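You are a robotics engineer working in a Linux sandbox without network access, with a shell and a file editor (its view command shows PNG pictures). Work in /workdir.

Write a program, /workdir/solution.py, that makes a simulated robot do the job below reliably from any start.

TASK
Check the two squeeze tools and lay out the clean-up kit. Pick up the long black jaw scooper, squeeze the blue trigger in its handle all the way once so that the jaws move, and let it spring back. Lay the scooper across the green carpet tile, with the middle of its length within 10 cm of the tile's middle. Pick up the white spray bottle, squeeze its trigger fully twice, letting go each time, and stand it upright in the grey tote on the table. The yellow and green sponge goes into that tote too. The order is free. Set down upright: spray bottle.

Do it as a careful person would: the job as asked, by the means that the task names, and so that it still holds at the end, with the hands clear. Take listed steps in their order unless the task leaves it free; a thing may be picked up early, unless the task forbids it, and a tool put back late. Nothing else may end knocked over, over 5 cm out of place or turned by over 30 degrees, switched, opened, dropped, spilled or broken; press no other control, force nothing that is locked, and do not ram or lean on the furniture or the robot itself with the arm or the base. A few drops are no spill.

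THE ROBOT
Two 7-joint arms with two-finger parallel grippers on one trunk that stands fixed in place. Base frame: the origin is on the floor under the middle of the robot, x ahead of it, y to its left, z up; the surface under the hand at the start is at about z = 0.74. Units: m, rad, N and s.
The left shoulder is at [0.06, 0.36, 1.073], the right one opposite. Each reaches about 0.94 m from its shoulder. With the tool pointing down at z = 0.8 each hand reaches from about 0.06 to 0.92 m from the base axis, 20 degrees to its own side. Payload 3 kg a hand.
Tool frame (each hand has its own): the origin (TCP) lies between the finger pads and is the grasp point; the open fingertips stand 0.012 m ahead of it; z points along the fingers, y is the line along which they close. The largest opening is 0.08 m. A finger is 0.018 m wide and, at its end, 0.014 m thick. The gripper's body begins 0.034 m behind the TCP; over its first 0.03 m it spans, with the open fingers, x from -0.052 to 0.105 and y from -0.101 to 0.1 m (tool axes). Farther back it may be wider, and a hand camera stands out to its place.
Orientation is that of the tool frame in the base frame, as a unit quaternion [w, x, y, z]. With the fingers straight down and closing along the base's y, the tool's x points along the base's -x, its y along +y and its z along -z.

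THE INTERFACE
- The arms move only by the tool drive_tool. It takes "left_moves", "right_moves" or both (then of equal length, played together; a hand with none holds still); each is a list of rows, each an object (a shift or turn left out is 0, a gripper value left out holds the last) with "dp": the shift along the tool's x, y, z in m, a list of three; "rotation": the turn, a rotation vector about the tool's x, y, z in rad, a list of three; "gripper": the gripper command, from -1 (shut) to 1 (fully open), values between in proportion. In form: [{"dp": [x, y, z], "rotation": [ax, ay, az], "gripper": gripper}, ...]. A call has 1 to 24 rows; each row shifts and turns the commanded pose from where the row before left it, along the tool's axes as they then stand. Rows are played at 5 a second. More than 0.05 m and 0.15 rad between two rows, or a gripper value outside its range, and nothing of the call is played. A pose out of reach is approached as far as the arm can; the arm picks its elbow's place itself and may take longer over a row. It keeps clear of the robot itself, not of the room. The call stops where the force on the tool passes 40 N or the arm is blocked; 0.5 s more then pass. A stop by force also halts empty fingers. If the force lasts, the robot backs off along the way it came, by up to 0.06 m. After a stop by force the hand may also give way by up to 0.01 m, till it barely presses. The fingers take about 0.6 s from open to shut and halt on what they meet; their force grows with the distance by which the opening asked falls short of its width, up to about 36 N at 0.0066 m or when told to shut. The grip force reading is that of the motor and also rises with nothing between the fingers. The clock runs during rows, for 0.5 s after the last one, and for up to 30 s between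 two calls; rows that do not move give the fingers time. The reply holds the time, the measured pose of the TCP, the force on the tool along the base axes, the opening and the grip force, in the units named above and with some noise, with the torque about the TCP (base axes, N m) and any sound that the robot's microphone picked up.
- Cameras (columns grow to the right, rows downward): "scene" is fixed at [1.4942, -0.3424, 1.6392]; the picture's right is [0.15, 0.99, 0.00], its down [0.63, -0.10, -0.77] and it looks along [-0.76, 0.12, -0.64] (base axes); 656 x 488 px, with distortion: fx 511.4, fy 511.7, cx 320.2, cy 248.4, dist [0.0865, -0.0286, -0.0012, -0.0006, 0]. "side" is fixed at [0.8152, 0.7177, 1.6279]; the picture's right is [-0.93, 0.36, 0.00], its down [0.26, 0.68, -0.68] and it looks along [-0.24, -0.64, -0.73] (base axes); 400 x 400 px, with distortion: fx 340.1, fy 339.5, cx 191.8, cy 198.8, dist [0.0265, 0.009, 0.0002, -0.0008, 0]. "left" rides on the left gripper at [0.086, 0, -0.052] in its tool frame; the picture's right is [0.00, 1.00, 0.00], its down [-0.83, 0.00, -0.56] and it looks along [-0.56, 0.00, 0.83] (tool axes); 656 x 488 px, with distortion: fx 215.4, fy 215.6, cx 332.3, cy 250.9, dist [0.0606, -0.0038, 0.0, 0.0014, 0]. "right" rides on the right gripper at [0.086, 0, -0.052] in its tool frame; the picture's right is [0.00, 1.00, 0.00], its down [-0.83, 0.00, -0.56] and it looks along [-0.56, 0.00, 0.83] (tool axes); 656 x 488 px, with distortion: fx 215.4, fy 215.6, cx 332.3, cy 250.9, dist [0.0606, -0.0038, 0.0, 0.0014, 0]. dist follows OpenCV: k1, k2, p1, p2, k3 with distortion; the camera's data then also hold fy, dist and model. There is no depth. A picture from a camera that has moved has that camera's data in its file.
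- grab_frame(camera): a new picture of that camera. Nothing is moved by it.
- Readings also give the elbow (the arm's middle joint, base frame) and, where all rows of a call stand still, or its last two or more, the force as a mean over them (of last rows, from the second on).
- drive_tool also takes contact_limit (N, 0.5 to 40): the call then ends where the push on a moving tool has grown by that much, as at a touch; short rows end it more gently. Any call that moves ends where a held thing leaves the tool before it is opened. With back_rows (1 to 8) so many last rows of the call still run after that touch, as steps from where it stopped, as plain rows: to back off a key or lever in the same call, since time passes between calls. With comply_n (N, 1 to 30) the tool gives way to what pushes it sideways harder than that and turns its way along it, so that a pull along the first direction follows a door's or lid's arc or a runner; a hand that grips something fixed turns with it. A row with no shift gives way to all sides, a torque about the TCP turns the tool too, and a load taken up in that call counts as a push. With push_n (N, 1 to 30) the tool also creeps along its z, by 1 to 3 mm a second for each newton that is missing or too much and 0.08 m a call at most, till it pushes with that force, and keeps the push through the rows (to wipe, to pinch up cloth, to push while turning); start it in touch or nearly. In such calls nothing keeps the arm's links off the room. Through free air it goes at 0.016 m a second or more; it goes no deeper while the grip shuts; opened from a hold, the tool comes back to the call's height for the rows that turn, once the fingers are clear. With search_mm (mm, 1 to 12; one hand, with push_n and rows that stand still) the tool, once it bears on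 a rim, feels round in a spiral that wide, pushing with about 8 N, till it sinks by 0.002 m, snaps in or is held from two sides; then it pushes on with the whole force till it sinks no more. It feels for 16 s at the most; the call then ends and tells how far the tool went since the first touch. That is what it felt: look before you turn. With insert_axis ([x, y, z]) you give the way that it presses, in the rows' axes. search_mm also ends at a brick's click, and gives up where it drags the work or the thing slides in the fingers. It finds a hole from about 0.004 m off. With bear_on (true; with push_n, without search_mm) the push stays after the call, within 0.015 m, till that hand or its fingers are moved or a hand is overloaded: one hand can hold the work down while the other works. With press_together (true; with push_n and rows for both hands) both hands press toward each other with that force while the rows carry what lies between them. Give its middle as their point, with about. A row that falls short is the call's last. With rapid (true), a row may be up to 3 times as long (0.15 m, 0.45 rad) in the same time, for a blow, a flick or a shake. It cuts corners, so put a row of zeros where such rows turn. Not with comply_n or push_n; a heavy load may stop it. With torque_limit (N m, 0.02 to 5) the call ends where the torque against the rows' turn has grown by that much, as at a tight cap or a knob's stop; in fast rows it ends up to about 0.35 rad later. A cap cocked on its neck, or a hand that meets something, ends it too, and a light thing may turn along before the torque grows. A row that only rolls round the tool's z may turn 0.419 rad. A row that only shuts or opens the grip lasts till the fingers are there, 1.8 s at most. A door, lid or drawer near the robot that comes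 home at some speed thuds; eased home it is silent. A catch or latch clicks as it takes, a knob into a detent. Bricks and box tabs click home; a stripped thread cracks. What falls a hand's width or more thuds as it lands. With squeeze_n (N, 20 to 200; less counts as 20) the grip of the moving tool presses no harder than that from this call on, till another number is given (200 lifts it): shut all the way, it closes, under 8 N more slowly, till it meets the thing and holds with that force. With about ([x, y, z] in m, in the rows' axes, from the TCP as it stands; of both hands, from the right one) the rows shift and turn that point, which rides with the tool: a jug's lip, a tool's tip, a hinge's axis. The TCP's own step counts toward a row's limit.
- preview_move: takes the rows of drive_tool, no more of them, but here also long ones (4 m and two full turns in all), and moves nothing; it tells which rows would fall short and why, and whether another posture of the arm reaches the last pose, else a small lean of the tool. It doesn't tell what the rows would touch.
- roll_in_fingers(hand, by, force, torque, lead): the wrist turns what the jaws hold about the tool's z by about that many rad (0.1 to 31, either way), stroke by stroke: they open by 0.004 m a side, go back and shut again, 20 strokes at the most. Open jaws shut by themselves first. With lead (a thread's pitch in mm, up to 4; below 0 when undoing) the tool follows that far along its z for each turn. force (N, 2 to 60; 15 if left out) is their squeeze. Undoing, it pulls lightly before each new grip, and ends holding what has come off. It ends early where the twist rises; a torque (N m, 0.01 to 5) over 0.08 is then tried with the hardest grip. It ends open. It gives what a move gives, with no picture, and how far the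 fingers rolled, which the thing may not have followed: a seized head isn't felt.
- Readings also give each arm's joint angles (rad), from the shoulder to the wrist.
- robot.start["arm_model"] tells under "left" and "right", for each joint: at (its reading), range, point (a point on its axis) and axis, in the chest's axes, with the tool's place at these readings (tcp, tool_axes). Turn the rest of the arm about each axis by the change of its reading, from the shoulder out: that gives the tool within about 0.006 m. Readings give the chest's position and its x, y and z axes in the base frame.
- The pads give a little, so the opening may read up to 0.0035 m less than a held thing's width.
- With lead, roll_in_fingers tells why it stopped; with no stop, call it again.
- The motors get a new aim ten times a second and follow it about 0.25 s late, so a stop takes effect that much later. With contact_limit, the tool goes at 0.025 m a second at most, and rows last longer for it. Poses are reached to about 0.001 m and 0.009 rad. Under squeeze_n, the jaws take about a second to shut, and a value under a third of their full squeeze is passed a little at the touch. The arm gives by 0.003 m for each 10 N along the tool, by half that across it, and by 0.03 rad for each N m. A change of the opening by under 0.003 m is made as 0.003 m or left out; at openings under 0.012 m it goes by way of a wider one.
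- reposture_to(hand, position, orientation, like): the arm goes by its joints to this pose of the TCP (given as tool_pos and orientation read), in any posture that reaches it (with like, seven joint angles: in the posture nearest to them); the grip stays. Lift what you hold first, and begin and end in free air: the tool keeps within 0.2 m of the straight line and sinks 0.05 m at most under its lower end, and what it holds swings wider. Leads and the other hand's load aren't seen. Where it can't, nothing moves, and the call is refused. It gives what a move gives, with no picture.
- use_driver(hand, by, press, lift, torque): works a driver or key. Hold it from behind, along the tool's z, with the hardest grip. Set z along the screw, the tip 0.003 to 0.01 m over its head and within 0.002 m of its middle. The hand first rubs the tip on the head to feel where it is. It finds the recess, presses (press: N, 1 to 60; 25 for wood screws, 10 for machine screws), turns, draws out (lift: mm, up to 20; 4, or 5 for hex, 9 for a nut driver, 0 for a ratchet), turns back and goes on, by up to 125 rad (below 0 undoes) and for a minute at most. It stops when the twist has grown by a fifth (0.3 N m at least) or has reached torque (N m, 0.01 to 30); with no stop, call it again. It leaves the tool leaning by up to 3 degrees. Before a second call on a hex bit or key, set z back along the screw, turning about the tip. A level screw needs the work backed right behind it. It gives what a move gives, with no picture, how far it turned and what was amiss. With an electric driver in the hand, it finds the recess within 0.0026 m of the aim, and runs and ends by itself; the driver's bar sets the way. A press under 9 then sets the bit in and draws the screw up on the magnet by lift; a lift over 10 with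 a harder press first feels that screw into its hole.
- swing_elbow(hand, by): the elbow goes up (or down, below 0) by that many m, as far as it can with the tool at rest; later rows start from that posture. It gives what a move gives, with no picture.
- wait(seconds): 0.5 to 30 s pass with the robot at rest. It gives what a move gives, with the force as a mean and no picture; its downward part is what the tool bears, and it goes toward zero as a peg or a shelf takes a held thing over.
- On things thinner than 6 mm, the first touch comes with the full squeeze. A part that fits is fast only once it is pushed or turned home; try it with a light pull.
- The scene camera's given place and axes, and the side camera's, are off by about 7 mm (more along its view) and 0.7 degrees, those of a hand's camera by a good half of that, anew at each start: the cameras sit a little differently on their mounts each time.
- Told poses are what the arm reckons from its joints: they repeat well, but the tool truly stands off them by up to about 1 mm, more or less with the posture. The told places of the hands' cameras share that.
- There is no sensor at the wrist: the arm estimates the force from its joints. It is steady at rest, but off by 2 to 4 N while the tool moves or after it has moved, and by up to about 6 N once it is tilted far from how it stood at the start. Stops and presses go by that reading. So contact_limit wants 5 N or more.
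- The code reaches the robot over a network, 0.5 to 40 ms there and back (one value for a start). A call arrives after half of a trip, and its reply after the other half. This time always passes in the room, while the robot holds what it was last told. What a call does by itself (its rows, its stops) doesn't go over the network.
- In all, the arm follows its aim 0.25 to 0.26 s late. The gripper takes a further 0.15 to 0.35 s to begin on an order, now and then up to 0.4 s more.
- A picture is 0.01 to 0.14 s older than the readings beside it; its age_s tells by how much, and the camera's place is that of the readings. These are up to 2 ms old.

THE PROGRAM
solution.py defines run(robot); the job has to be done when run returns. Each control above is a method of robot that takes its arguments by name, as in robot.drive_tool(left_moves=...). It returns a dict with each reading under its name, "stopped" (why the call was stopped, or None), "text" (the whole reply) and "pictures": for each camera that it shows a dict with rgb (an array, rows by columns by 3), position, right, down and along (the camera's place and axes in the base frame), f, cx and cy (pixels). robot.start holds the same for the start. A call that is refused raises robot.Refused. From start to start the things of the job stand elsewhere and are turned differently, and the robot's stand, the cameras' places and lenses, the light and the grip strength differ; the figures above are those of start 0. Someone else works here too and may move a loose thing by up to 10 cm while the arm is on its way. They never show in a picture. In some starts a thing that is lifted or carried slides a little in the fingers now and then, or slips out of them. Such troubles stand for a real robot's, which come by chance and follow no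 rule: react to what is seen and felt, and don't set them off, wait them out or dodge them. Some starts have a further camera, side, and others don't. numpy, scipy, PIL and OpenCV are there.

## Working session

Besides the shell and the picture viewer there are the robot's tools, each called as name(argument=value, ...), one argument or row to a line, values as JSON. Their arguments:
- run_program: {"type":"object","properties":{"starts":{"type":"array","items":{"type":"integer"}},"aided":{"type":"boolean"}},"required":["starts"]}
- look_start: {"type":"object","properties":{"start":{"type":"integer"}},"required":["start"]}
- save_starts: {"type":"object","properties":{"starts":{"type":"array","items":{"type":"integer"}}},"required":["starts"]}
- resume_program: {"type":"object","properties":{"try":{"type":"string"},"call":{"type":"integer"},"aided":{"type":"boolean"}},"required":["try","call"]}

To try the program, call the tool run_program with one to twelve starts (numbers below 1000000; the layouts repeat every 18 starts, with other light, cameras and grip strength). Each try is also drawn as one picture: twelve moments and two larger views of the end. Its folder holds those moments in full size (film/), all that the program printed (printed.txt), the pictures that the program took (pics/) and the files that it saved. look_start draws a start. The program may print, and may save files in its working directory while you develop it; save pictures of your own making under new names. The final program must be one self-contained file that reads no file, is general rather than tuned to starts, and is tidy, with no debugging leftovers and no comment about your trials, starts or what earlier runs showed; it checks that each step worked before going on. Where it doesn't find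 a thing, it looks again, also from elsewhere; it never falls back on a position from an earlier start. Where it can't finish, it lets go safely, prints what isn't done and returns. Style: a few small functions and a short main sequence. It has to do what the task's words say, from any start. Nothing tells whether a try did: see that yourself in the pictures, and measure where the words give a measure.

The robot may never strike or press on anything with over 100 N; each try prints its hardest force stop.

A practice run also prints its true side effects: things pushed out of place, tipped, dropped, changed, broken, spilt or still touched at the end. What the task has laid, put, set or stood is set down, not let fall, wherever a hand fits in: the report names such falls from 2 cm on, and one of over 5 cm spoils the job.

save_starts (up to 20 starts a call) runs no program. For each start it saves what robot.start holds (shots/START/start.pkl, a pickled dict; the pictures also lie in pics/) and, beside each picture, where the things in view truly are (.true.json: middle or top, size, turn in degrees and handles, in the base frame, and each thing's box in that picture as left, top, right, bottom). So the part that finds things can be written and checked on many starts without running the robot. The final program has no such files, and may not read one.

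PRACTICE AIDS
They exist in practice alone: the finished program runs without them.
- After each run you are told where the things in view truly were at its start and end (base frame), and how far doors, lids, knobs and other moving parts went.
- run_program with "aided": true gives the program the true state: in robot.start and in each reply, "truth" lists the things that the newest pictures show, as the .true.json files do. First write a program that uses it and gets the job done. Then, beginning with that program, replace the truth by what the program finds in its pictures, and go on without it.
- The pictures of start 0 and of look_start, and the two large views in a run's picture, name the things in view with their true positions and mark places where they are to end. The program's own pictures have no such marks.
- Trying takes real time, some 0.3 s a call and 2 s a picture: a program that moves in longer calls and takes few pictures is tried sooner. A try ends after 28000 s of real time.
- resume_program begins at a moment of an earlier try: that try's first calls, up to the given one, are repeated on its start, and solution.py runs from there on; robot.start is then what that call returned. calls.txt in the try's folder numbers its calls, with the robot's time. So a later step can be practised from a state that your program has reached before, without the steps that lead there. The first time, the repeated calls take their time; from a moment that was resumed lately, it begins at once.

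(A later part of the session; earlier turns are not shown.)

run_program(
  starts=[50,51,52,53,54,55,56,57,58,59,60,61],
)

```text
start 50: the program ran to its end; ended at 388 s after 187 calls; force stops 0; side effects: none; picture: runs/024_start50/film.png
truly, at the start (base frame, m): sponge middle [0.478, 0.429, 0.756]; grey tote middle [0.82, 0.118, 0.83], turned 168.0 degrees; jaw scooper middle [0.635, -0.393, 0.782], turned 2.0 degrees; scooper trigger middle [0.636, -0.414, 0.784], slid to -0.0 (shut 0.0, open 0.034); carpet tile middle [0.47, -0.4, 0.742], turned -90.0 degrees; spray bottle middle [0.443, 0.231, 0.875], turned -43.0 degrees; spray bottle trigger middle [0.416, 0.256, 0.965], turned to -0.0 degrees (shut 0.0, open 20.0); rack box top [0.82, 0.118, 0.744], turned 168.0 degrees
truly, at the end (base frame, m): sponge middle [0.78, 0.128, 0.76]; grey tote middle [0.82, 0.118, 0.83], turned 168.0 degrees; jaw scooper middle [0.473, -0.358, 0.782], turned 0.0 degrees; scooper trigger middle [0.473, -0.379, 0.784], slid to -0.0 (shut 0.0, open 0.034); carpet tile middle [0.47, -0.4, 0.742], turned -90.0 degrees; spray bottle middle [0.744, 0.052, 0.879], turned 169.0 degrees; spray bottle trigger middle [0.78, 0.045, 0.969], turned to -0.0 degrees (shut 0.0, open 20.0); rack box top [0.82, 0.118, 0.744], turned 168.0 degrees; bottle cap middle [0.578, 0.73, 0.955], turned -82.0 degrees; front scooper jaw middle [0.473, -0.705, 0.864], turned to -0.0 degrees (shut 0.0, open 42.0); crumpled paper towel middle [0.408, 0.674, 0.787], its own corners [[0.354, 0.733, 0.741], [0.384, 0.608, 0.74], [0.501, 0.64, 0.766], [0.457, 0.743, 0.759]], 29% lying open; drink bottle middle [0.578, 0.73, 0.85], turned -82.0 degrees
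truly, parts that move: scooper trigger slides from 0 (shut) to 34 (open) mm: -0 at the start, -0 to 34 on the way, -0 at the end; spray bottle trigger turns from 0 (shut) to 20 (open) degrees: -0 at the start, -0 to 20 on the way, -0 at the end; front scooper jaw turns from 0 (shut) to 42 (open) degrees: -0 at the start, -0 to 42 on the way, -0 at the end; kitchen scale tare button slides from 0 (shut) to 2 (open) mm: -0 at the start, -0 to -0 on the way, -0 at the end; back scooper jaw turns from 0 (shut) to 42 (open) degrees: -0 at the start, -0 to 42 on the way, -0 at the end
Trouble: the tote has been moved
The job is done.

start 51: the program ran to its end; ended at 355 s after 175 calls; force stops 0; side effects: none; picture: runs/024_start51/film.png
truly, at the start (base frame, m): sponge middle [0.444, 0.324, 0.756]; grey tote middle [0.73, 0.17, 0.83], turned -90.0 degrees; jaw scooper middle [0.635, -0.393, 0.782], turned 2.0 degrees; scooper trigger middle [0.636, -0.414, 0.784], slid to -0.0 (shut 0.0, open 0.034); carpet tile middle [0.47, -0.4, 0.742], turned -90.0 degrees; spray bottle middle [0.508, 0.181, 0.875], turned 81.0 degrees; spray bottle trigger middle [0.502, 0.145, 0.965], turned to -0.0 degrees (shut 0.0, open 20.0); rack box top [0.73, 0.17, 0.744], turned -90.0 degrees
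truly, at the end (base frame, m): sponge middle [0.771, 0.191, 0.76]; grey tote middle [0.73, 0.17, 0.83], turned -90.0 degrees; jaw scooper middle [0.47, -0.359, 0.782], turned 0.0 degrees; scooper trigger middle [0.47, -0.38, 0.784], slid to -0.0 (shut 0.0, open 0.034); carpet tile middle [0.47, -0.4, 0.742], turned -90.0 degrees; spray bottle middle [0.685, 0.082, 0.879], turned -180.0 degrees; spray bottle trigger middle [0.722, 0.082, 0.969], turned to -0.0 degrees (shut 0.0, open 20.0); rack box top [0.73, 0.17, 0.744], turned -90.0 degrees; bottle cap middle [0.578, 0.73, 0.955], turned -82.0 degrees; front scooper jaw middle [0.468, -0.707, 0.864], turned to -0.0 degrees (shut 0.0, open 42.0); crumpled paper towel middle [0.408, 0.674, 0.787], its own corners [[0.354, 0.733, 0.741], [0.384, 0.608, 0.74], [0.501, 0.64, 0.766], [0.457, 0.743, 0.759]], 29% lying open; drink bottle middle [0.578, 0.73, 0.85], turned -82.0 degrees
truly, parts that move: scooper trigger slides from 0 (shut) to 34 (open) mm: -0 at the start, -0 to 34 on the way, -0 at the end; spray bottle trigger turns from 0 (shut) to 20 (open) degrees: -0 at the start, -0 to 20 on the way, -0 at the end; front scooper jaw turns from 0 (shut) to 42 (open) degrees: -0 at the start, -0 to 42 on the way, -0 at the end; kitchen scale tare button slides from 0 (shut) to 2 (open) mm: -0 at the start, -0 to -0 on the way, -0 at the end; back scooper jaw turns from 0 (shut) to 42 (open) degrees: -0 at the start, -0 to 42 on the way, -0 at the end
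Trouble: stopped in row 4 (left hand): the held thing left the tool; the commanded pose is now the measured one
The job is done.

start 52: the program ran to its end; ended at 308 s after 152 calls; force stops 0; side effects: none; picture: runs/024_start52/film.png
truly, at the start (base frame, m): sponge middle [0.445, 0.03, 0.756]; grey tote middle [0.743, 0.104, 0.83], turned 176.0 degrees; jaw scooper middle [0.635, -0.393, 0.782], turned 2.0 degrees; scooper trigger middle [0.636, -0.414, 0.784], slid to -0.0 (shut 0.0, open 0.034); carpet tile middle [0.389, -0.467, 0.742], turned -89.0 degrees; spray bottle middle [0.402, 0.145, 0.875], turned 16.0 degrees; spray bottle trigger middle [0.366, 0.135, 0.965], turned to -0.0 degrees (shut 0.0, open 20.0); rack box top [0.743, 0.104, 0.744], turned 176.0 degrees
truly, at the end (base frame, m): sponge middle [0.766, 0.095, 0.76]; grey tote middle [0.743, 0.104, 0.83], turned 176.0 degrees; jaw scooper middle [0.381, -0.429, 0.782], turned 6.0 degrees; scooper trigger middle [0.383, -0.45, 0.784], slid to -0.0 (shut 0.0, open 0.034); carpet tile middle [0.389, -0.467, 0.742], turned -89.0 degrees; spray bottle middle [0.653, 0.054, 0.879], turned -94.0 degrees; spray bottle trigger middle [0.655, 0.091, 0.969], turned to -0.0 degrees (shut 0.0, open 20.0); rack box top [0.743, 0.104, 0.744], turned 176.0 degrees; bottle cap middle [0.578, 0.73, 0.955], turned -82.0 degrees; front scooper jaw middle [0.415, -0.775, 0.864], turned to -0.0 degrees (shut 0.0, open 42.0); crumpled paper towel middle [0.408, 0.674, 0.787], its own corners [[0.354, 0.733, 0.741], [0.384, 0.608, 0.74], [0.501, 0.64, 0.766], [0.457, 0.743, 0.759]], 29% lying open; drink bottle middle [0.578, 0.73, 0.85], turned -82.0 degrees
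truly, parts that move: scooper trigger slides from 0 (shut) to 34 (open) mm: -0 at the start, -0 to 34 on the way, -0 at the end; spray bottle trigger turns from 0 (shut) to 20 (open) degrees: -0 at the start, -0 to 20 on the way, -0 at the end; front scooper jaw turns from 0 (shut) to 42 (open) degrees: -0 at the start, -0 to 42 on the way, -0 at the end; back scooper jaw turns from 0 (shut) to 42 (open) degrees: -0 at the start, -0 to 42 on the way, -0 at the end
The job is done.

start 53: the program ran to its end; ended at 337 s after 172 calls; force stops 0; side effects: none; picture: runs/024_start53/film.png
truly, at the start (base frame, m): sponge middle [0.417, 0.229, 0.756]; grey tote middle [0.703, 0.135, 0.83], turned 90.0 degrees; jaw scooper middle [0.685, -0.443, 0.782], turned 2.0 degrees; scooper trigger middle [0.686, -0.464, 0.784], slid to -0.0 (shut 0.0, open 0.034); carpet tile middle [0.52, -0.45, 0.742], turned -90.0 degrees; spray bottle middle [0.417, -0.006, 0.875], turned 113.0 degrees; spray bottle trigger middle [0.431, -0.04, 0.965], turned to -0.0 degrees (shut 0.0, open 20.0); rack box top [0.703, 0.135, 0.744], turned 90.0 degrees
truly, at the end (base frame, m): sponge middle [0.742, 0.155, 0.76]; grey tote middle [0.703, 0.135, 0.83], turned 90.0 degrees; jaw scooper middle [0.488, -0.457, 0.782], turned -12.0 degrees; scooper trigger middle [0.484, -0.477, 0.784], slid to -0.0 (shut 0.0, open 0.034); carpet tile middle [0.474, -0.518, 0.742], turned -90.0 degrees; spray bottle middle [0.661, 0.045, 0.879], turned 180.0 degrees; spray bottle trigger middle [0.698, 0.045, 0.969], turned to -0.0 degrees (shut 0.0, open 20.0); rack box top [0.703, 0.135, 0.744], turned 90.0 degrees; bottle cap middle [0.628, 0.68, 0.955], turned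 -82.0 degrees; front scooper jaw middle [0.417, -0.797, 0.864], turned to -0.0 degrees (shut 0.0, open 42.0); crumpled paper towel middle [0.458, 0.624, 0.787], its own corners [[0.404, 0.683, 0.741], [0.434, 0.558, 0.74], [0.551, 0.59, 0.766], [0.507, 0.693, 0.759]], 29% lying open; drink bottle middle [0.628, 0.68, 0.85], turned -82.0 degrees
truly, parts that move: scooper trigger slides from 0 (shut) to 34 (open) mm: -0 at the start, -0 to 34 on the way, -0 at the end; spray bottle trigger turns from 0 (shut) to 20 (open) degrees: -0 at the start, -0 to 20 on the way, -0 at the end; kitchen scale tare button slides from 0 (shut) to 2 (open) mm: -0 at the start, -0 to -0 on the way, -0 at the end; front scooper jaw turns from 0 (shut) to 42 (open) degrees: -0 at the start, -0 to 42 on the way, -0 at the end; back scooper jaw turns from 0 (shut) to 42 (open) degrees: -0 at the start, -0 to 42 on the way, -0 at the end
The job is done.

start 54: the program ran to its end; ended at 302 s after 152 calls; force stops 0; side effects: none; picture: runs/024_start54/film.png
truly, at the start (base frame, m): sponge middle [0.563, 0.385, 0.756]; grey tote middle [0.815, 0.101, 0.83], turned -174.0 degrees; jaw scooper middle [0.685, -0.443, 0.782], turned 2.0 degrees; scooper trigger middle [0.686, -0.464, 0.784], slid to -0.0 (shut 0.0, open 0.034); carpet tile middle [0.457, -0.558, 0.742], turned -94.0 degrees; spray bottle middle [0.493, 0.131, 0.875], turned 14.0 degrees; spray bottle trigger middle [0.457, 0.123, 0.965], turned to -0.0 degrees (shut 0.0, open 20.0); rack box top [0.815, 0.101, 0.744], turned -174.0 degrees
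truly, at the end (base frame, m): sponge middle [0.807, 0.076, 0.76]; grey tote middle [0.815, 0.101, 0.83], turned -174.0 degrees; jaw scooper middle [0.455, -0.496, 0.782], turned 29.0 degrees; scooper trigger middle [0.465, -0.514, 0.784], slid to -0.0 (shut 0.0, open 0.034); carpet tile middle [0.457, -0.558, 0.742], turned -94.0 degrees; spray bottle middle [0.743, 0.175, 0.879], turned -174.0 degrees; spray bottle trigger middle [0.779, 0.179, 0.969], turned to -0.0 degrees (shut 0.0, open 20.0); rack box top [0.815, 0.101, 0.744], turned -174.0 degrees; bottle cap middle [0.628, 0.68, 0.955], turned -82.0 degrees; crumpled paper towel middle [0.458, 0.624, 0.787], its own corners [[0.404, 0.683, 0.741], [0.434, 0.558, 0.74], [0.551, 0.59, 0.766], [0.507, 0.693, 0.759]], 29% lying open; drink bottle middle [0.628, 0.68, 0.85], turned -82.0 degrees
truly, parts that move: scooper trigger slides from 0 (shut) to 34 (open) mm: -0 at the start, -0 to 34 on the way, -0 at the end; spray bottle trigger turns from 0 (shut) to 20 (open) degrees: -0 at the start, -0 to 20 on the way, -0 at the end; kitchen scale tare button slides from 0 (shut) to 2 (open) mm: -0 at the start, -0 to -0 on the way, -0 at the end; front scooper jaw turns from 0 (shut) to 42 (open) degrees: -0 at the start, -0 to 42 on the way, -0 at the end; back scooper jaw turns from 0 (shut) to 42 (open) degrees: -0 at the start, -0 to 42 on the way, -0 at the end
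The job is done.

start 55: the program ran to its end; ended at 260 s after 135 calls; force stops 0; side effects: none; picture: runs/024_start55/film.png
truly, at the start (base frame, m): sponge middle [0.329, 0.117, 0.756]; grey tote middle [0.749, 0.112, 0.83], turned 168.0 degrees; jaw scooper middle [0.585, -0.393, 0.782], turned 2.0 degrees; scooper trigger middle [0.586, -0.414, 0.784], slid to -0.0 (shut 0.0, open 0.034); carpet tile middle [0.42, -0.4, 0.742], turned -90.0 degrees; spray bottle middle [0.464, -0.033, 0.875], turned -97.0 degrees; spray bottle trigger middle [0.469, 0.004, 0.965], turned to -0.0 degrees (shut 0.0, open 20.0); rack box top [0.749, 0.112, 0.744], turned 168.0 degrees
truly, at the end (base frame, m): sponge middle [0.752, 0.066, 0.76]; grey tote middle [0.749, 0.112, 0.83], turned 168.0 degrees; jaw scooper middle [0.416, -0.363, 0.782], turned 0.0 degrees; scooper trigger middle [0.416, -0.384, 0.784], slid to -0.0 (shut 0.0, open 0.034); carpet tile middle [0.42, -0.4, 0.742], turned -90.0 degrees; spray bottle middle [0.701, 0.189, 0.879], turned 167.0 degrees; spray bottle trigger middle [0.737, 0.181, 0.969], turned to -0.0 degrees (shut 0.0, open 20.0); rack box top [0.749, 0.112, 0.744], turned 168.0 degrees; bottle cap middle [0.528, 0.73, 0.955], turned -82.0 degrees; front scooper jaw middle [0.416, -0.71, 0.864], turned to -0.0 degrees (shut 0.0, open 42.0); drink bottle middle [0.528, 0.73, 0.85], turned -82.0 degrees; crumpled paper towel middle [0.358, 0.674, 0.787], its own corners [[0.304, 0.733, 0.741], [0.334, 0.608, 0.74], [0.451, 0.64, 0.766], [0.407, 0.743, 0.759]], 29% lying open
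truly, parts that move: scooper trigger slides from 0 (shut) to 34 (open) mm: -0 at the start, -0 to 34 on the way, -0 at the end; spray bottle trigger turns from 0 (shut) to 20 (open) degrees: -0 at the start, -0 to 20 on the way, -0 at the end; front scooper jaw turns from 0 (shut) to 42 (open) degrees: -0 at the start, -0 to 42 on the way, -0 at the end; kitchen scale tare button slides from 0 (shut) to 2 (open) mm: -0 at the start, -0 to -0 on the way, -0 at the end; back scooper jaw turns from 0 (shut) to 42 (open) degrees: -0 at the start, -0 to 42 on the way, -0 at the end
The job is done.

start 56: the program ran to its end; ended at 404 s after 203 calls; force stops 0; side effects: none; picture: runs/024_start56/film.png
truly, at the start (base frame, m): sponge middle [0.395, 0.281, 0.756]; grey tote middle [0.848, 0.115, 0.83], turned -172.0 degrees; jaw scooper middle [0.585, -0.393, 0.782], turned 2.0 degrees; scooper trigger middle [0.586, -0.414, 0.784], slid to -0.0 (shut 0.0, open 0.034); carpet tile middle [0.42, -0.4, 0.742], turned -90.0 degrees; spray bottle middle [0.272, -0.021, 0.875], turned -78.0 degrees; spray bottle trigger middle [0.265, 0.015, 0.965], turned to -0.0 degrees (shut 0.0, open 20.0); rack box top [0.848, 0.115, 0.744], turned -172.0 degrees
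truly, at the end (base frame, m): sponge middle [0.818, 0.097, 0.76]; grey tote middle [0.848, 0.115, 0.83], turned -172.0 degrees; jaw scooper middle [0.416, -0.355, 0.782], turned 0.0 degrees; scooper trigger middle [0.416, -0.376, 0.784], slid to -0.0 (shut 0.0, open 0.034); carpet tile middle [0.42, -0.4, 0.742], turned -90.0 degrees; spray bottle middle [0.732, 0.135, 0.879], turned -82.0 degrees; spray bottle trigger middle [0.726, 0.172, 0.969], turned to -0.0 degrees (shut 0.0, open 20.0); rack box top [0.848, 0.115, 0.744], turned -172.0 degrees; bottle cap middle [0.528, 0.73, 0.955], turned -82.0 degrees; front scooper jaw middle [0.416, -0.703, 0.864], turned to -0.0 degrees (shut 0.0, open 42.0); drink bottle middle [0.528, 0.73, 0.85], turned -82.0 degrees; crumpled paper towel middle [0.358, 0.674, 0.787], its own corners [[0.304, 0.733, 0.741], [0.334, 0.608, 0.74], [0.451, 0.64, 0.766], [0.407, 0.743, 0.759]], 29% lying open
truly, parts that move: scooper trigger slides from 0 (shut) to 34 (open) mm: -0 at the start, -0 to 34 on the way, -0 at the end; spray bottle trigger turns from 0 (shut) to 20 (open) degrees: -0 at the start, -0 to 20 on the way, -0 at the end; front scooper jaw turns from 0 (shut) to 42 (open) degrees: -0 at the start, -0 to 42 on the way, -0 at the end; kitchen scale tare button slides from 0 (shut) to 2 (open) mm: -0 at the start, -0 to -0 on the way, -0 at the end; motor switch turns from -25 (shut) to 25 (open) degrees: -25 at the start, -25 to -25 on the way, -25 at the end; back scooper jaw turns from 0 (shut) to 42 (open) degrees: -0 at the start, -0 to 42 on the way, -0 at the end
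Trouble: stopped in row 5 (left hand): the held thing left the tool; the commanded pose is now the measured one
The job is done.

start 57: the program ran to its end; ended at 258 s after 134 calls; force stops 0; side effects: none; picture: runs/024_start57/film.png
truly, at the start (base frame, m): sponge middle [0.417, 0.336, 0.756]; grey tote middle [0.848, 0.159, 0.83], turned 170.0 degrees; jaw scooper middle [0.635, -0.393, 0.782], turned 2.0 degrees; scooper trigger middle [0.636, -0.414, 0.784], slid to -0.0 (shut 0.0, open 0.034); carpet tile middle [0.47, -0.4, 0.742], turned -90.0 degrees; spray bottle middle [0.336, 0.032, 0.875], turned 25.0 degrees; spray bottle trigger middle [0.302, 0.017, 0.965], turned to -0.0 degrees (shut 0.0, open 20.0); rack box top [0.848, 0.159, 0.744], turned 170.0 degrees
truly, at the end (base frame, m): sponge middle [0.82, 0.161, 0.76]; grey tote middle [0.848, 0.159, 0.83], turned 170.0 degrees; jaw scooper middle [0.467, -0.361, 0.782], turned 0.0 degrees; scooper trigger middle [0.467, -0.381, 0.784], slid to -0.0 (shut 0.0, open 0.034); carpet tile middle [0.47, -0.4, 0.742], turned -90.0 degrees; spray bottle middle [0.733, 0.135, 0.879], turned -100.0 degrees; spray bottle trigger middle [0.739, 0.171, 0.969], turned to -0.0 degrees (shut 0.0, open 20.0); rack box top [0.848, 0.159, 0.744], turned 170.0 degrees; bottle cap middle [0.578, 0.73, 0.955], turned -82.0 degrees; front scooper jaw middle [0.467, -0.708, 0.864], turned to -0.0 degrees (shut 0.0, open 42.0); crumpled paper towel middle [0.408, 0.674, 0.787], its own corners [[0.354, 0.733, 0.741], [0.384, 0.608, 0.74], [0.501, 0.64, 0.766], [0.457, 0.743, 0.759]], 29% lying open; drink bottle middle [0.578, 0.73, 0.85], turned -82.0 degrees
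truly, parts that move: scooper trigger slides from 0 (shut) to 34 (open) mm: -0 at the start, -0 to 34 on the way, -0 at the end; spray bottle trigger turns from 0 (shut) to 20 (open) degrees: -0 at the start, -0 to 20 on the way, -0 at the end; front scooper jaw turns from 0 (shut) to 42 (open) degrees: -0 at the start, -0 to 42 on the way, -0 at the end; motor switch turns from -25 (shut) to 25 (open) degrees: -25 at the start, -25 to -25 on the way, -25 at the end; back scooper jaw turns from 0 (shut) to 42 (open) degrees: -0 at the start, -0 to 42 on the way, -0 at the end
The job is done.

start 58: the program ran to its end; ended at 261 s after 134 calls; force stops 0; side effects: none; picture: runs/024_start58/film.png
truly, at the start (base frame, m): sponge middle [0.401, 0.174, 0.756]; grey tote middle [0.75, 0.047, 0.83], turned 174.0 degrees; jaw scooper middle [0.635, -0.443, 0.782], turned 2.0 degrees; scooper trigger middle [0.636, -0.464, 0.784], slid to -0.0 (shut 0.0, open 0.034); carpet tile middle [0.47, -0.45, 0.742], turned -90.0 degrees; spray bottle middle [0.456, -0.051, 0.875], turned 140.0 degrees; spray bottle trigger middle [0.484, -0.074, 0.965], turned to -0.0 degrees (shut 0.0, open 20.0); rack box top [0.75, 0.047, 0.744], turned 174.0 degrees
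truly, at the end (base frame, m): sponge middle [0.758, 0.014, 0.76]; grey tote middle [0.75, 0.047, 0.83], turned 174.0 degrees; jaw scooper middle [0.473, -0.421, 0.782], turned 0.0 degrees; scooper trigger middle [0.474, -0.441, 0.784], slid to -0.0 (shut 0.0, open 0.034); carpet tile middle [0.47, -0.45, 0.742], turned -90.0 degrees; spray bottle middle [0.656, 0.009, 0.879], turned 85.0 degrees; spray bottle trigger middle [0.653, -0.028, 0.969], turned to -0.0 degrees (shut 0.0, open 20.0); rack box top [0.75, 0.047, 0.744], turned 174.0 degrees; bottle cap middle [0.578, 0.68, 0.955], turned -82.0 degrees; front scooper jaw middle [0.473, -0.768, 0.864], turned to -0.0 degrees (shut 0.0, open 42.0); crumpled paper towel middle [0.408, 0.624, 0.787], its own corners [[0.354, 0.683, 0.741], [0.384, 0.558, 0.74], [0.501, 0.59, 0.766], [0.457, 0.693, 0.759]], 29% lying open; drink bottle middle [0.578, 0.68, 0.85], turned -82.0 degrees
truly, parts that move: scooper trigger slides from 0 (shut) to 34 (open) mm: -0 at the start, -0 to 34 on the way, -0 at the end; spray bottle trigger turns from 0 (shut) to 20 (open) degrees: -0 at the start, -0 to 20 on the way, -0 at the end; kitchen scale tare button slides from 0 (shut) to 2 (open) mm: -0 at the start, -0 to -0 on the way, -0 at the end; front scooper jaw turns from 0 (shut) to 42 (open) degrees: -0 at the start, -0 to 42 on the way, -0 at the end; back scooper jaw turns from 0 (shut) to 42 (open) degrees: -0 at the start, -0 to 42 on the way, -0 at the end
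The job is done.

start 59: the program ran to its end; ended at 259 s after 134 calls; force stops 0; side effects: none; picture: runs/024_start59/film.png
truly, at the start (base frame, m): sponge middle [0.359, 0.425, 0.756]; grey tote middle [0.608, 0.123, 0.83], turned -2.0 degrees; jaw scooper middle [0.635, -0.393, 0.782], turned 2.0 degrees; scooper trigger middle [0.636, -0.414, 0.784], slid to -0.0 (shut 0.0, open 0.034); carpet tile middle [0.47, -0.4, 0.742], turned -90.0 degrees; spray bottle middle [0.322, 0.145, 0.875], turned 106.0 degrees; spray bottle trigger middle [0.332, 0.109, 0.965], turned to -0.0 degrees (shut 0.0, open 20.0); rack box top [0.608, 0.123, 0.744], turned -2.0 degrees
truly, at the end (base frame, m): sponge middle [0.631, 0.089, 0.76]; grey tote middle [0.608, 0.123, 0.83], turned -2.0 degrees; jaw scooper middle [0.467, -0.366, 0.782], turned 0.0 degrees; scooper trigger middle [0.467, -0.387, 0.784], slid to -0.0 (shut 0.0, open 0.034); carpet tile middle [0.47, -0.4, 0.742], turned -90.0 degrees; spray bottle middle [0.52, 0.075, 0.879], turned 87.0 degrees; spray bottle trigger middle [0.519, 0.039, 0.969], turned to -0.0 degrees (shut 0.0, open 20.0); rack box top [0.608, 0.123, 0.744], turned -2.0 degrees; bottle cap middle [0.578, 0.73, 0.955], turned -82.0 degrees; front scooper jaw middle [0.467, -0.714, 0.864], turned to -0.0 degrees (shut 0.0, open 42.0); crumpled paper towel middle [0.408, 0.674, 0.787], its own corners [[0.354, 0.733, 0.741], [0.384, 0.608, 0.74], [0.501, 0.64, 0.766], [0.457, 0.743, 0.759]], 29% lying open; drink bottle middle [0.578, 0.73, 0.85], turned -82.0 degrees
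truly, parts that move: scooper trigger slides from 0 (shut) to 34 (open) mm: -0 at the start, -0 to 34 on the way, -0 at the end; spray bottle trigger turns from 0 (shut) to 20 (open) degrees: -0 at the start, -0 to 20 on the way, -0 at the end; front scooper jaw turns from 0 (shut) to 42 (open) degrees: -0 at the start, -0 to 42 on the way, -0 at the end; kitchen scale tare button slides from 0 (shut) to 2 (open) mm: -0 at the start, -0 to -0 on the way, -0 at the end; back scooper jaw turns from 0 (shut) to 42 (open) degrees: -0 at the start, -0 to 42 on the way, -0 at the end
The job is done.

start 60: the program ran to its end; ended at 301 s after 149 calls; force stops 0; side effects: none; picture: runs/024_start60/film.png
truly, at the start (base frame, m): sponge middle [0.42, 0.297, 0.756]; grey tote middle [0.741, 0.186, 0.83], turned 2.0 degrees; jaw scooper middle [0.685, -0.343, 0.782], turned 2.0 degrees; scooper trigger middle [0.686, -0.364, 0.784], slid to -0.0 (shut 0.0, open 0.034); carpet tile middle [0.52, -0.35, 0.742], turned -90.0 degrees; spray bottle middle [0.48, 0.087, 0.875], turned -31.0 degrees; spray bottle trigger middle [0.448, 0.106, 0.965], turned to -0.0 degrees (shut 0.0, open 20.0); rack box top [0.741, 0.186, 0.744], turned 2.0 degrees
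truly, at the end (base frame, m): sponge middle [0.763, 0.179, 0.76]; grey tote middle [0.741, 0.186, 0.83], turned 2.0 degrees; jaw scooper middle [0.466, -0.385, 0.782], turned 0.0 degrees; scooper trigger middle [0.466, -0.406, 0.784], slid to -0.0 (shut 0.0, open 0.034); carpet tile middle [0.464, -0.424, 0.742], turned -90.0 degrees; spray bottle middle [0.654, 0.142, 0.879], turned -88.0 degrees; spray bottle trigger middle [0.653, 0.178, 0.969], turned to -0.0 degrees (shut 0.0, open 20.0); rack box top [0.741, 0.186, 0.744], turned 2.0 degrees; front scooper jaw middle [0.466, -0.733, 0.864], turned to -0.0 degrees (shut 0.0, open 42.0); bottle cap middle [0.628, 0.78, 0.955], turned -82.0 degrees; crumpled paper towel middle [0.458, 0.723, 0.787], its own corners [[0.404, 0.783, 0.741], [0.434, 0.658, 0.74], [0.551, 0.69, 0.766], [0.507, 0.793, 0.759]], 29% lying open
truly, parts that move: scooper trigger slides from 0 (shut) to 34 (open) mm: -0 at the start, -0 to 34 on the way, -0 at the end; spray bottle trigger turns from 0 (shut) to 20 (open) degrees: -0 at the start, -0 to 20 on the way, -0 at the end; front scooper jaw turns from 0 (shut) to 42 (open) degrees: -0 at the start, -0 to 42 on the way, -0 at the end; kitchen scale tare button slides from 0 (shut) to 2 (open) mm: -0 at the start, -0 to -0 on the way, -0 at the end; back scooper jaw turns from 0 (shut) to 42 (open) degrees: -0 at the start, -0 to 42 on the way, -0 at the end
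The job is done.

start 61: the program ran to its end; ended at 299 s after 149 calls; force stops 0; side effects: none; picture: runs/024_start61/film.png
truly, at the start (base frame, m): sponge middle [0.33, 0.143, 0.756]; grey tote middle [0.83, 0.178, 0.83], turned -3.0 degrees; jaw scooper middle [0.585, -0.393, 0.782], turned 2.0 degrees; scooper trigger middle [0.586, -0.414, 0.784], slid to -0.0 (shut 0.0, open 0.034); carpet tile middle [0.42, -0.4, 0.742], turned -90.0 degrees; spray bottle middle [0.373, -0.006, 0.875], turned 72.0 degrees; spray bottle trigger middle [0.362, -0.041, 0.965], turned to -0.0 degrees (shut 0.0, open 20.0); rack box top [0.83, 0.178, 0.744], turned -3.0 degrees
truly, at the end (base frame, m): sponge middle [0.818, 0.167, 0.76]; grey tote middle [0.83, 0.178, 0.83], turned -3.0 degrees; jaw scooper middle [0.389, -0.397, 0.782], turned 6.0 degrees; scooper trigger middle [0.392, -0.417, 0.784], slid to -0.0 (shut 0.0, open 0.034); carpet tile middle [0.367, -0.441, 0.742], turned -90.0 degrees; spray bottle middle [0.716, 0.139, 0.879], turned -92.0 degrees; spray bottle trigger middle [0.718, 0.175, 0.969], turned to -0.0 degrees (shut 0.0, open 20.0); rack box top [0.83, 0.178, 0.744], turned -3.0 degrees; bottle cap middle [0.528, 0.73, 0.955], turned -82.0 degrees; front scooper jaw middle [0.425, -0.742, 0.864], turned to -0.0 degrees (shut 0.0, open 42.0); drink bottle middle [0.528, 0.73, 0.85], turned -82.0 degrees; crumpled paper towel middle [0.358, 0.674, 0.787], its own corners [[0.304, 0.733, 0.741], [0.334, 0.608, 0.74], [0.451, 0.64, 0.766], [0.407, 0.743, 0.759]], 29% lying open
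truly, parts that move: scooper trigger slides from 0 (shut) to 34 (open) mm: -0 at the start, -0 to 34 on the way, -0 at the end; spray bottle trigger turns from 0 (shut) to 20 (open) degrees: -0 at the start, -0 to 20 on the way, -0 at the end; front scooper jaw turns from 0 (shut) to 42 (open) degrees: -0 at the start, -0 to 42 on the way, -0 at the end; motor switch turns from -25 (shut) to 25 (open) degrees: -25 at the start, -25 to -25 on the way, -25 at the end; back scooper jaw turns from 0 (shut) to 42 (open) degrees: -0 at the start, -0 to 42 on the way, -0 at the end
The job is done.
```

```bash
cd /workdir; ls runs/024_start50/pics | grep png | tr '\n' ' '; grep -h -B1 'find tote' runs/02[23]_*/log.txt runs/017_*/log.txt | grep -A1 put_in_tote | grep find | sed -E 's/.*moved //' | sort -r | head -8; cat runs/024_start50/pics/$(ls runs/024_start50/pics | grep 'json' | tail -1) | cut -c1-400
```

```text
000_left.png 000_right.png 000_scene.png 000_side.png 005_right.png 007_right.png 010_right.png 013_left.png 016_left.png 018_left.png 023_left.png 044_left.png 053_left.png 069_right.png 071_right.png 074_right.png 077_left.png 079_left.png 082_left.png 087_left.png 095_left.png 103_left.png 112_left.png 122_right.png 132_right.png 142_right.png 148_left.png 156_left.png 163_right.png 173_left.png 175_left.png 195_left.png 209_right.png 211_right.png 213_right.png 216_left.png 219_left.png 221_left.png 0.012 margin 0.10 q 0.36 other 0.33
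0.012 margin -0.11 q 0.15 other 0.16
0.011 margin 0.03 q 0.29 other 0.18
0.008 margin 0.01 q 0.27 other 0.23
0.008 margin -0.05 q 0.22 other 0.15
0.008 margin -0.03 q 0.24 other 0.21
0.007 margin 0.12 q 0.38 other 0.32
0.007 margin 0.05 q 0.32 other 0.00
{"position": [0.3945, 0.369, 1.302], "right": [0.0013, 1.0, -0.0005], "down": [0.9812, -0.0012, 0.1928], "along": [0.1928, -0.0008, -0.9812], "f": 215.4, "cx": 332.3, "cy": 250.9, "fy": 215.6, "dist": [0.0606, -0.0038, 0.0, 0.0014, 0], "model": "radial", "age_s": 0.034}
```

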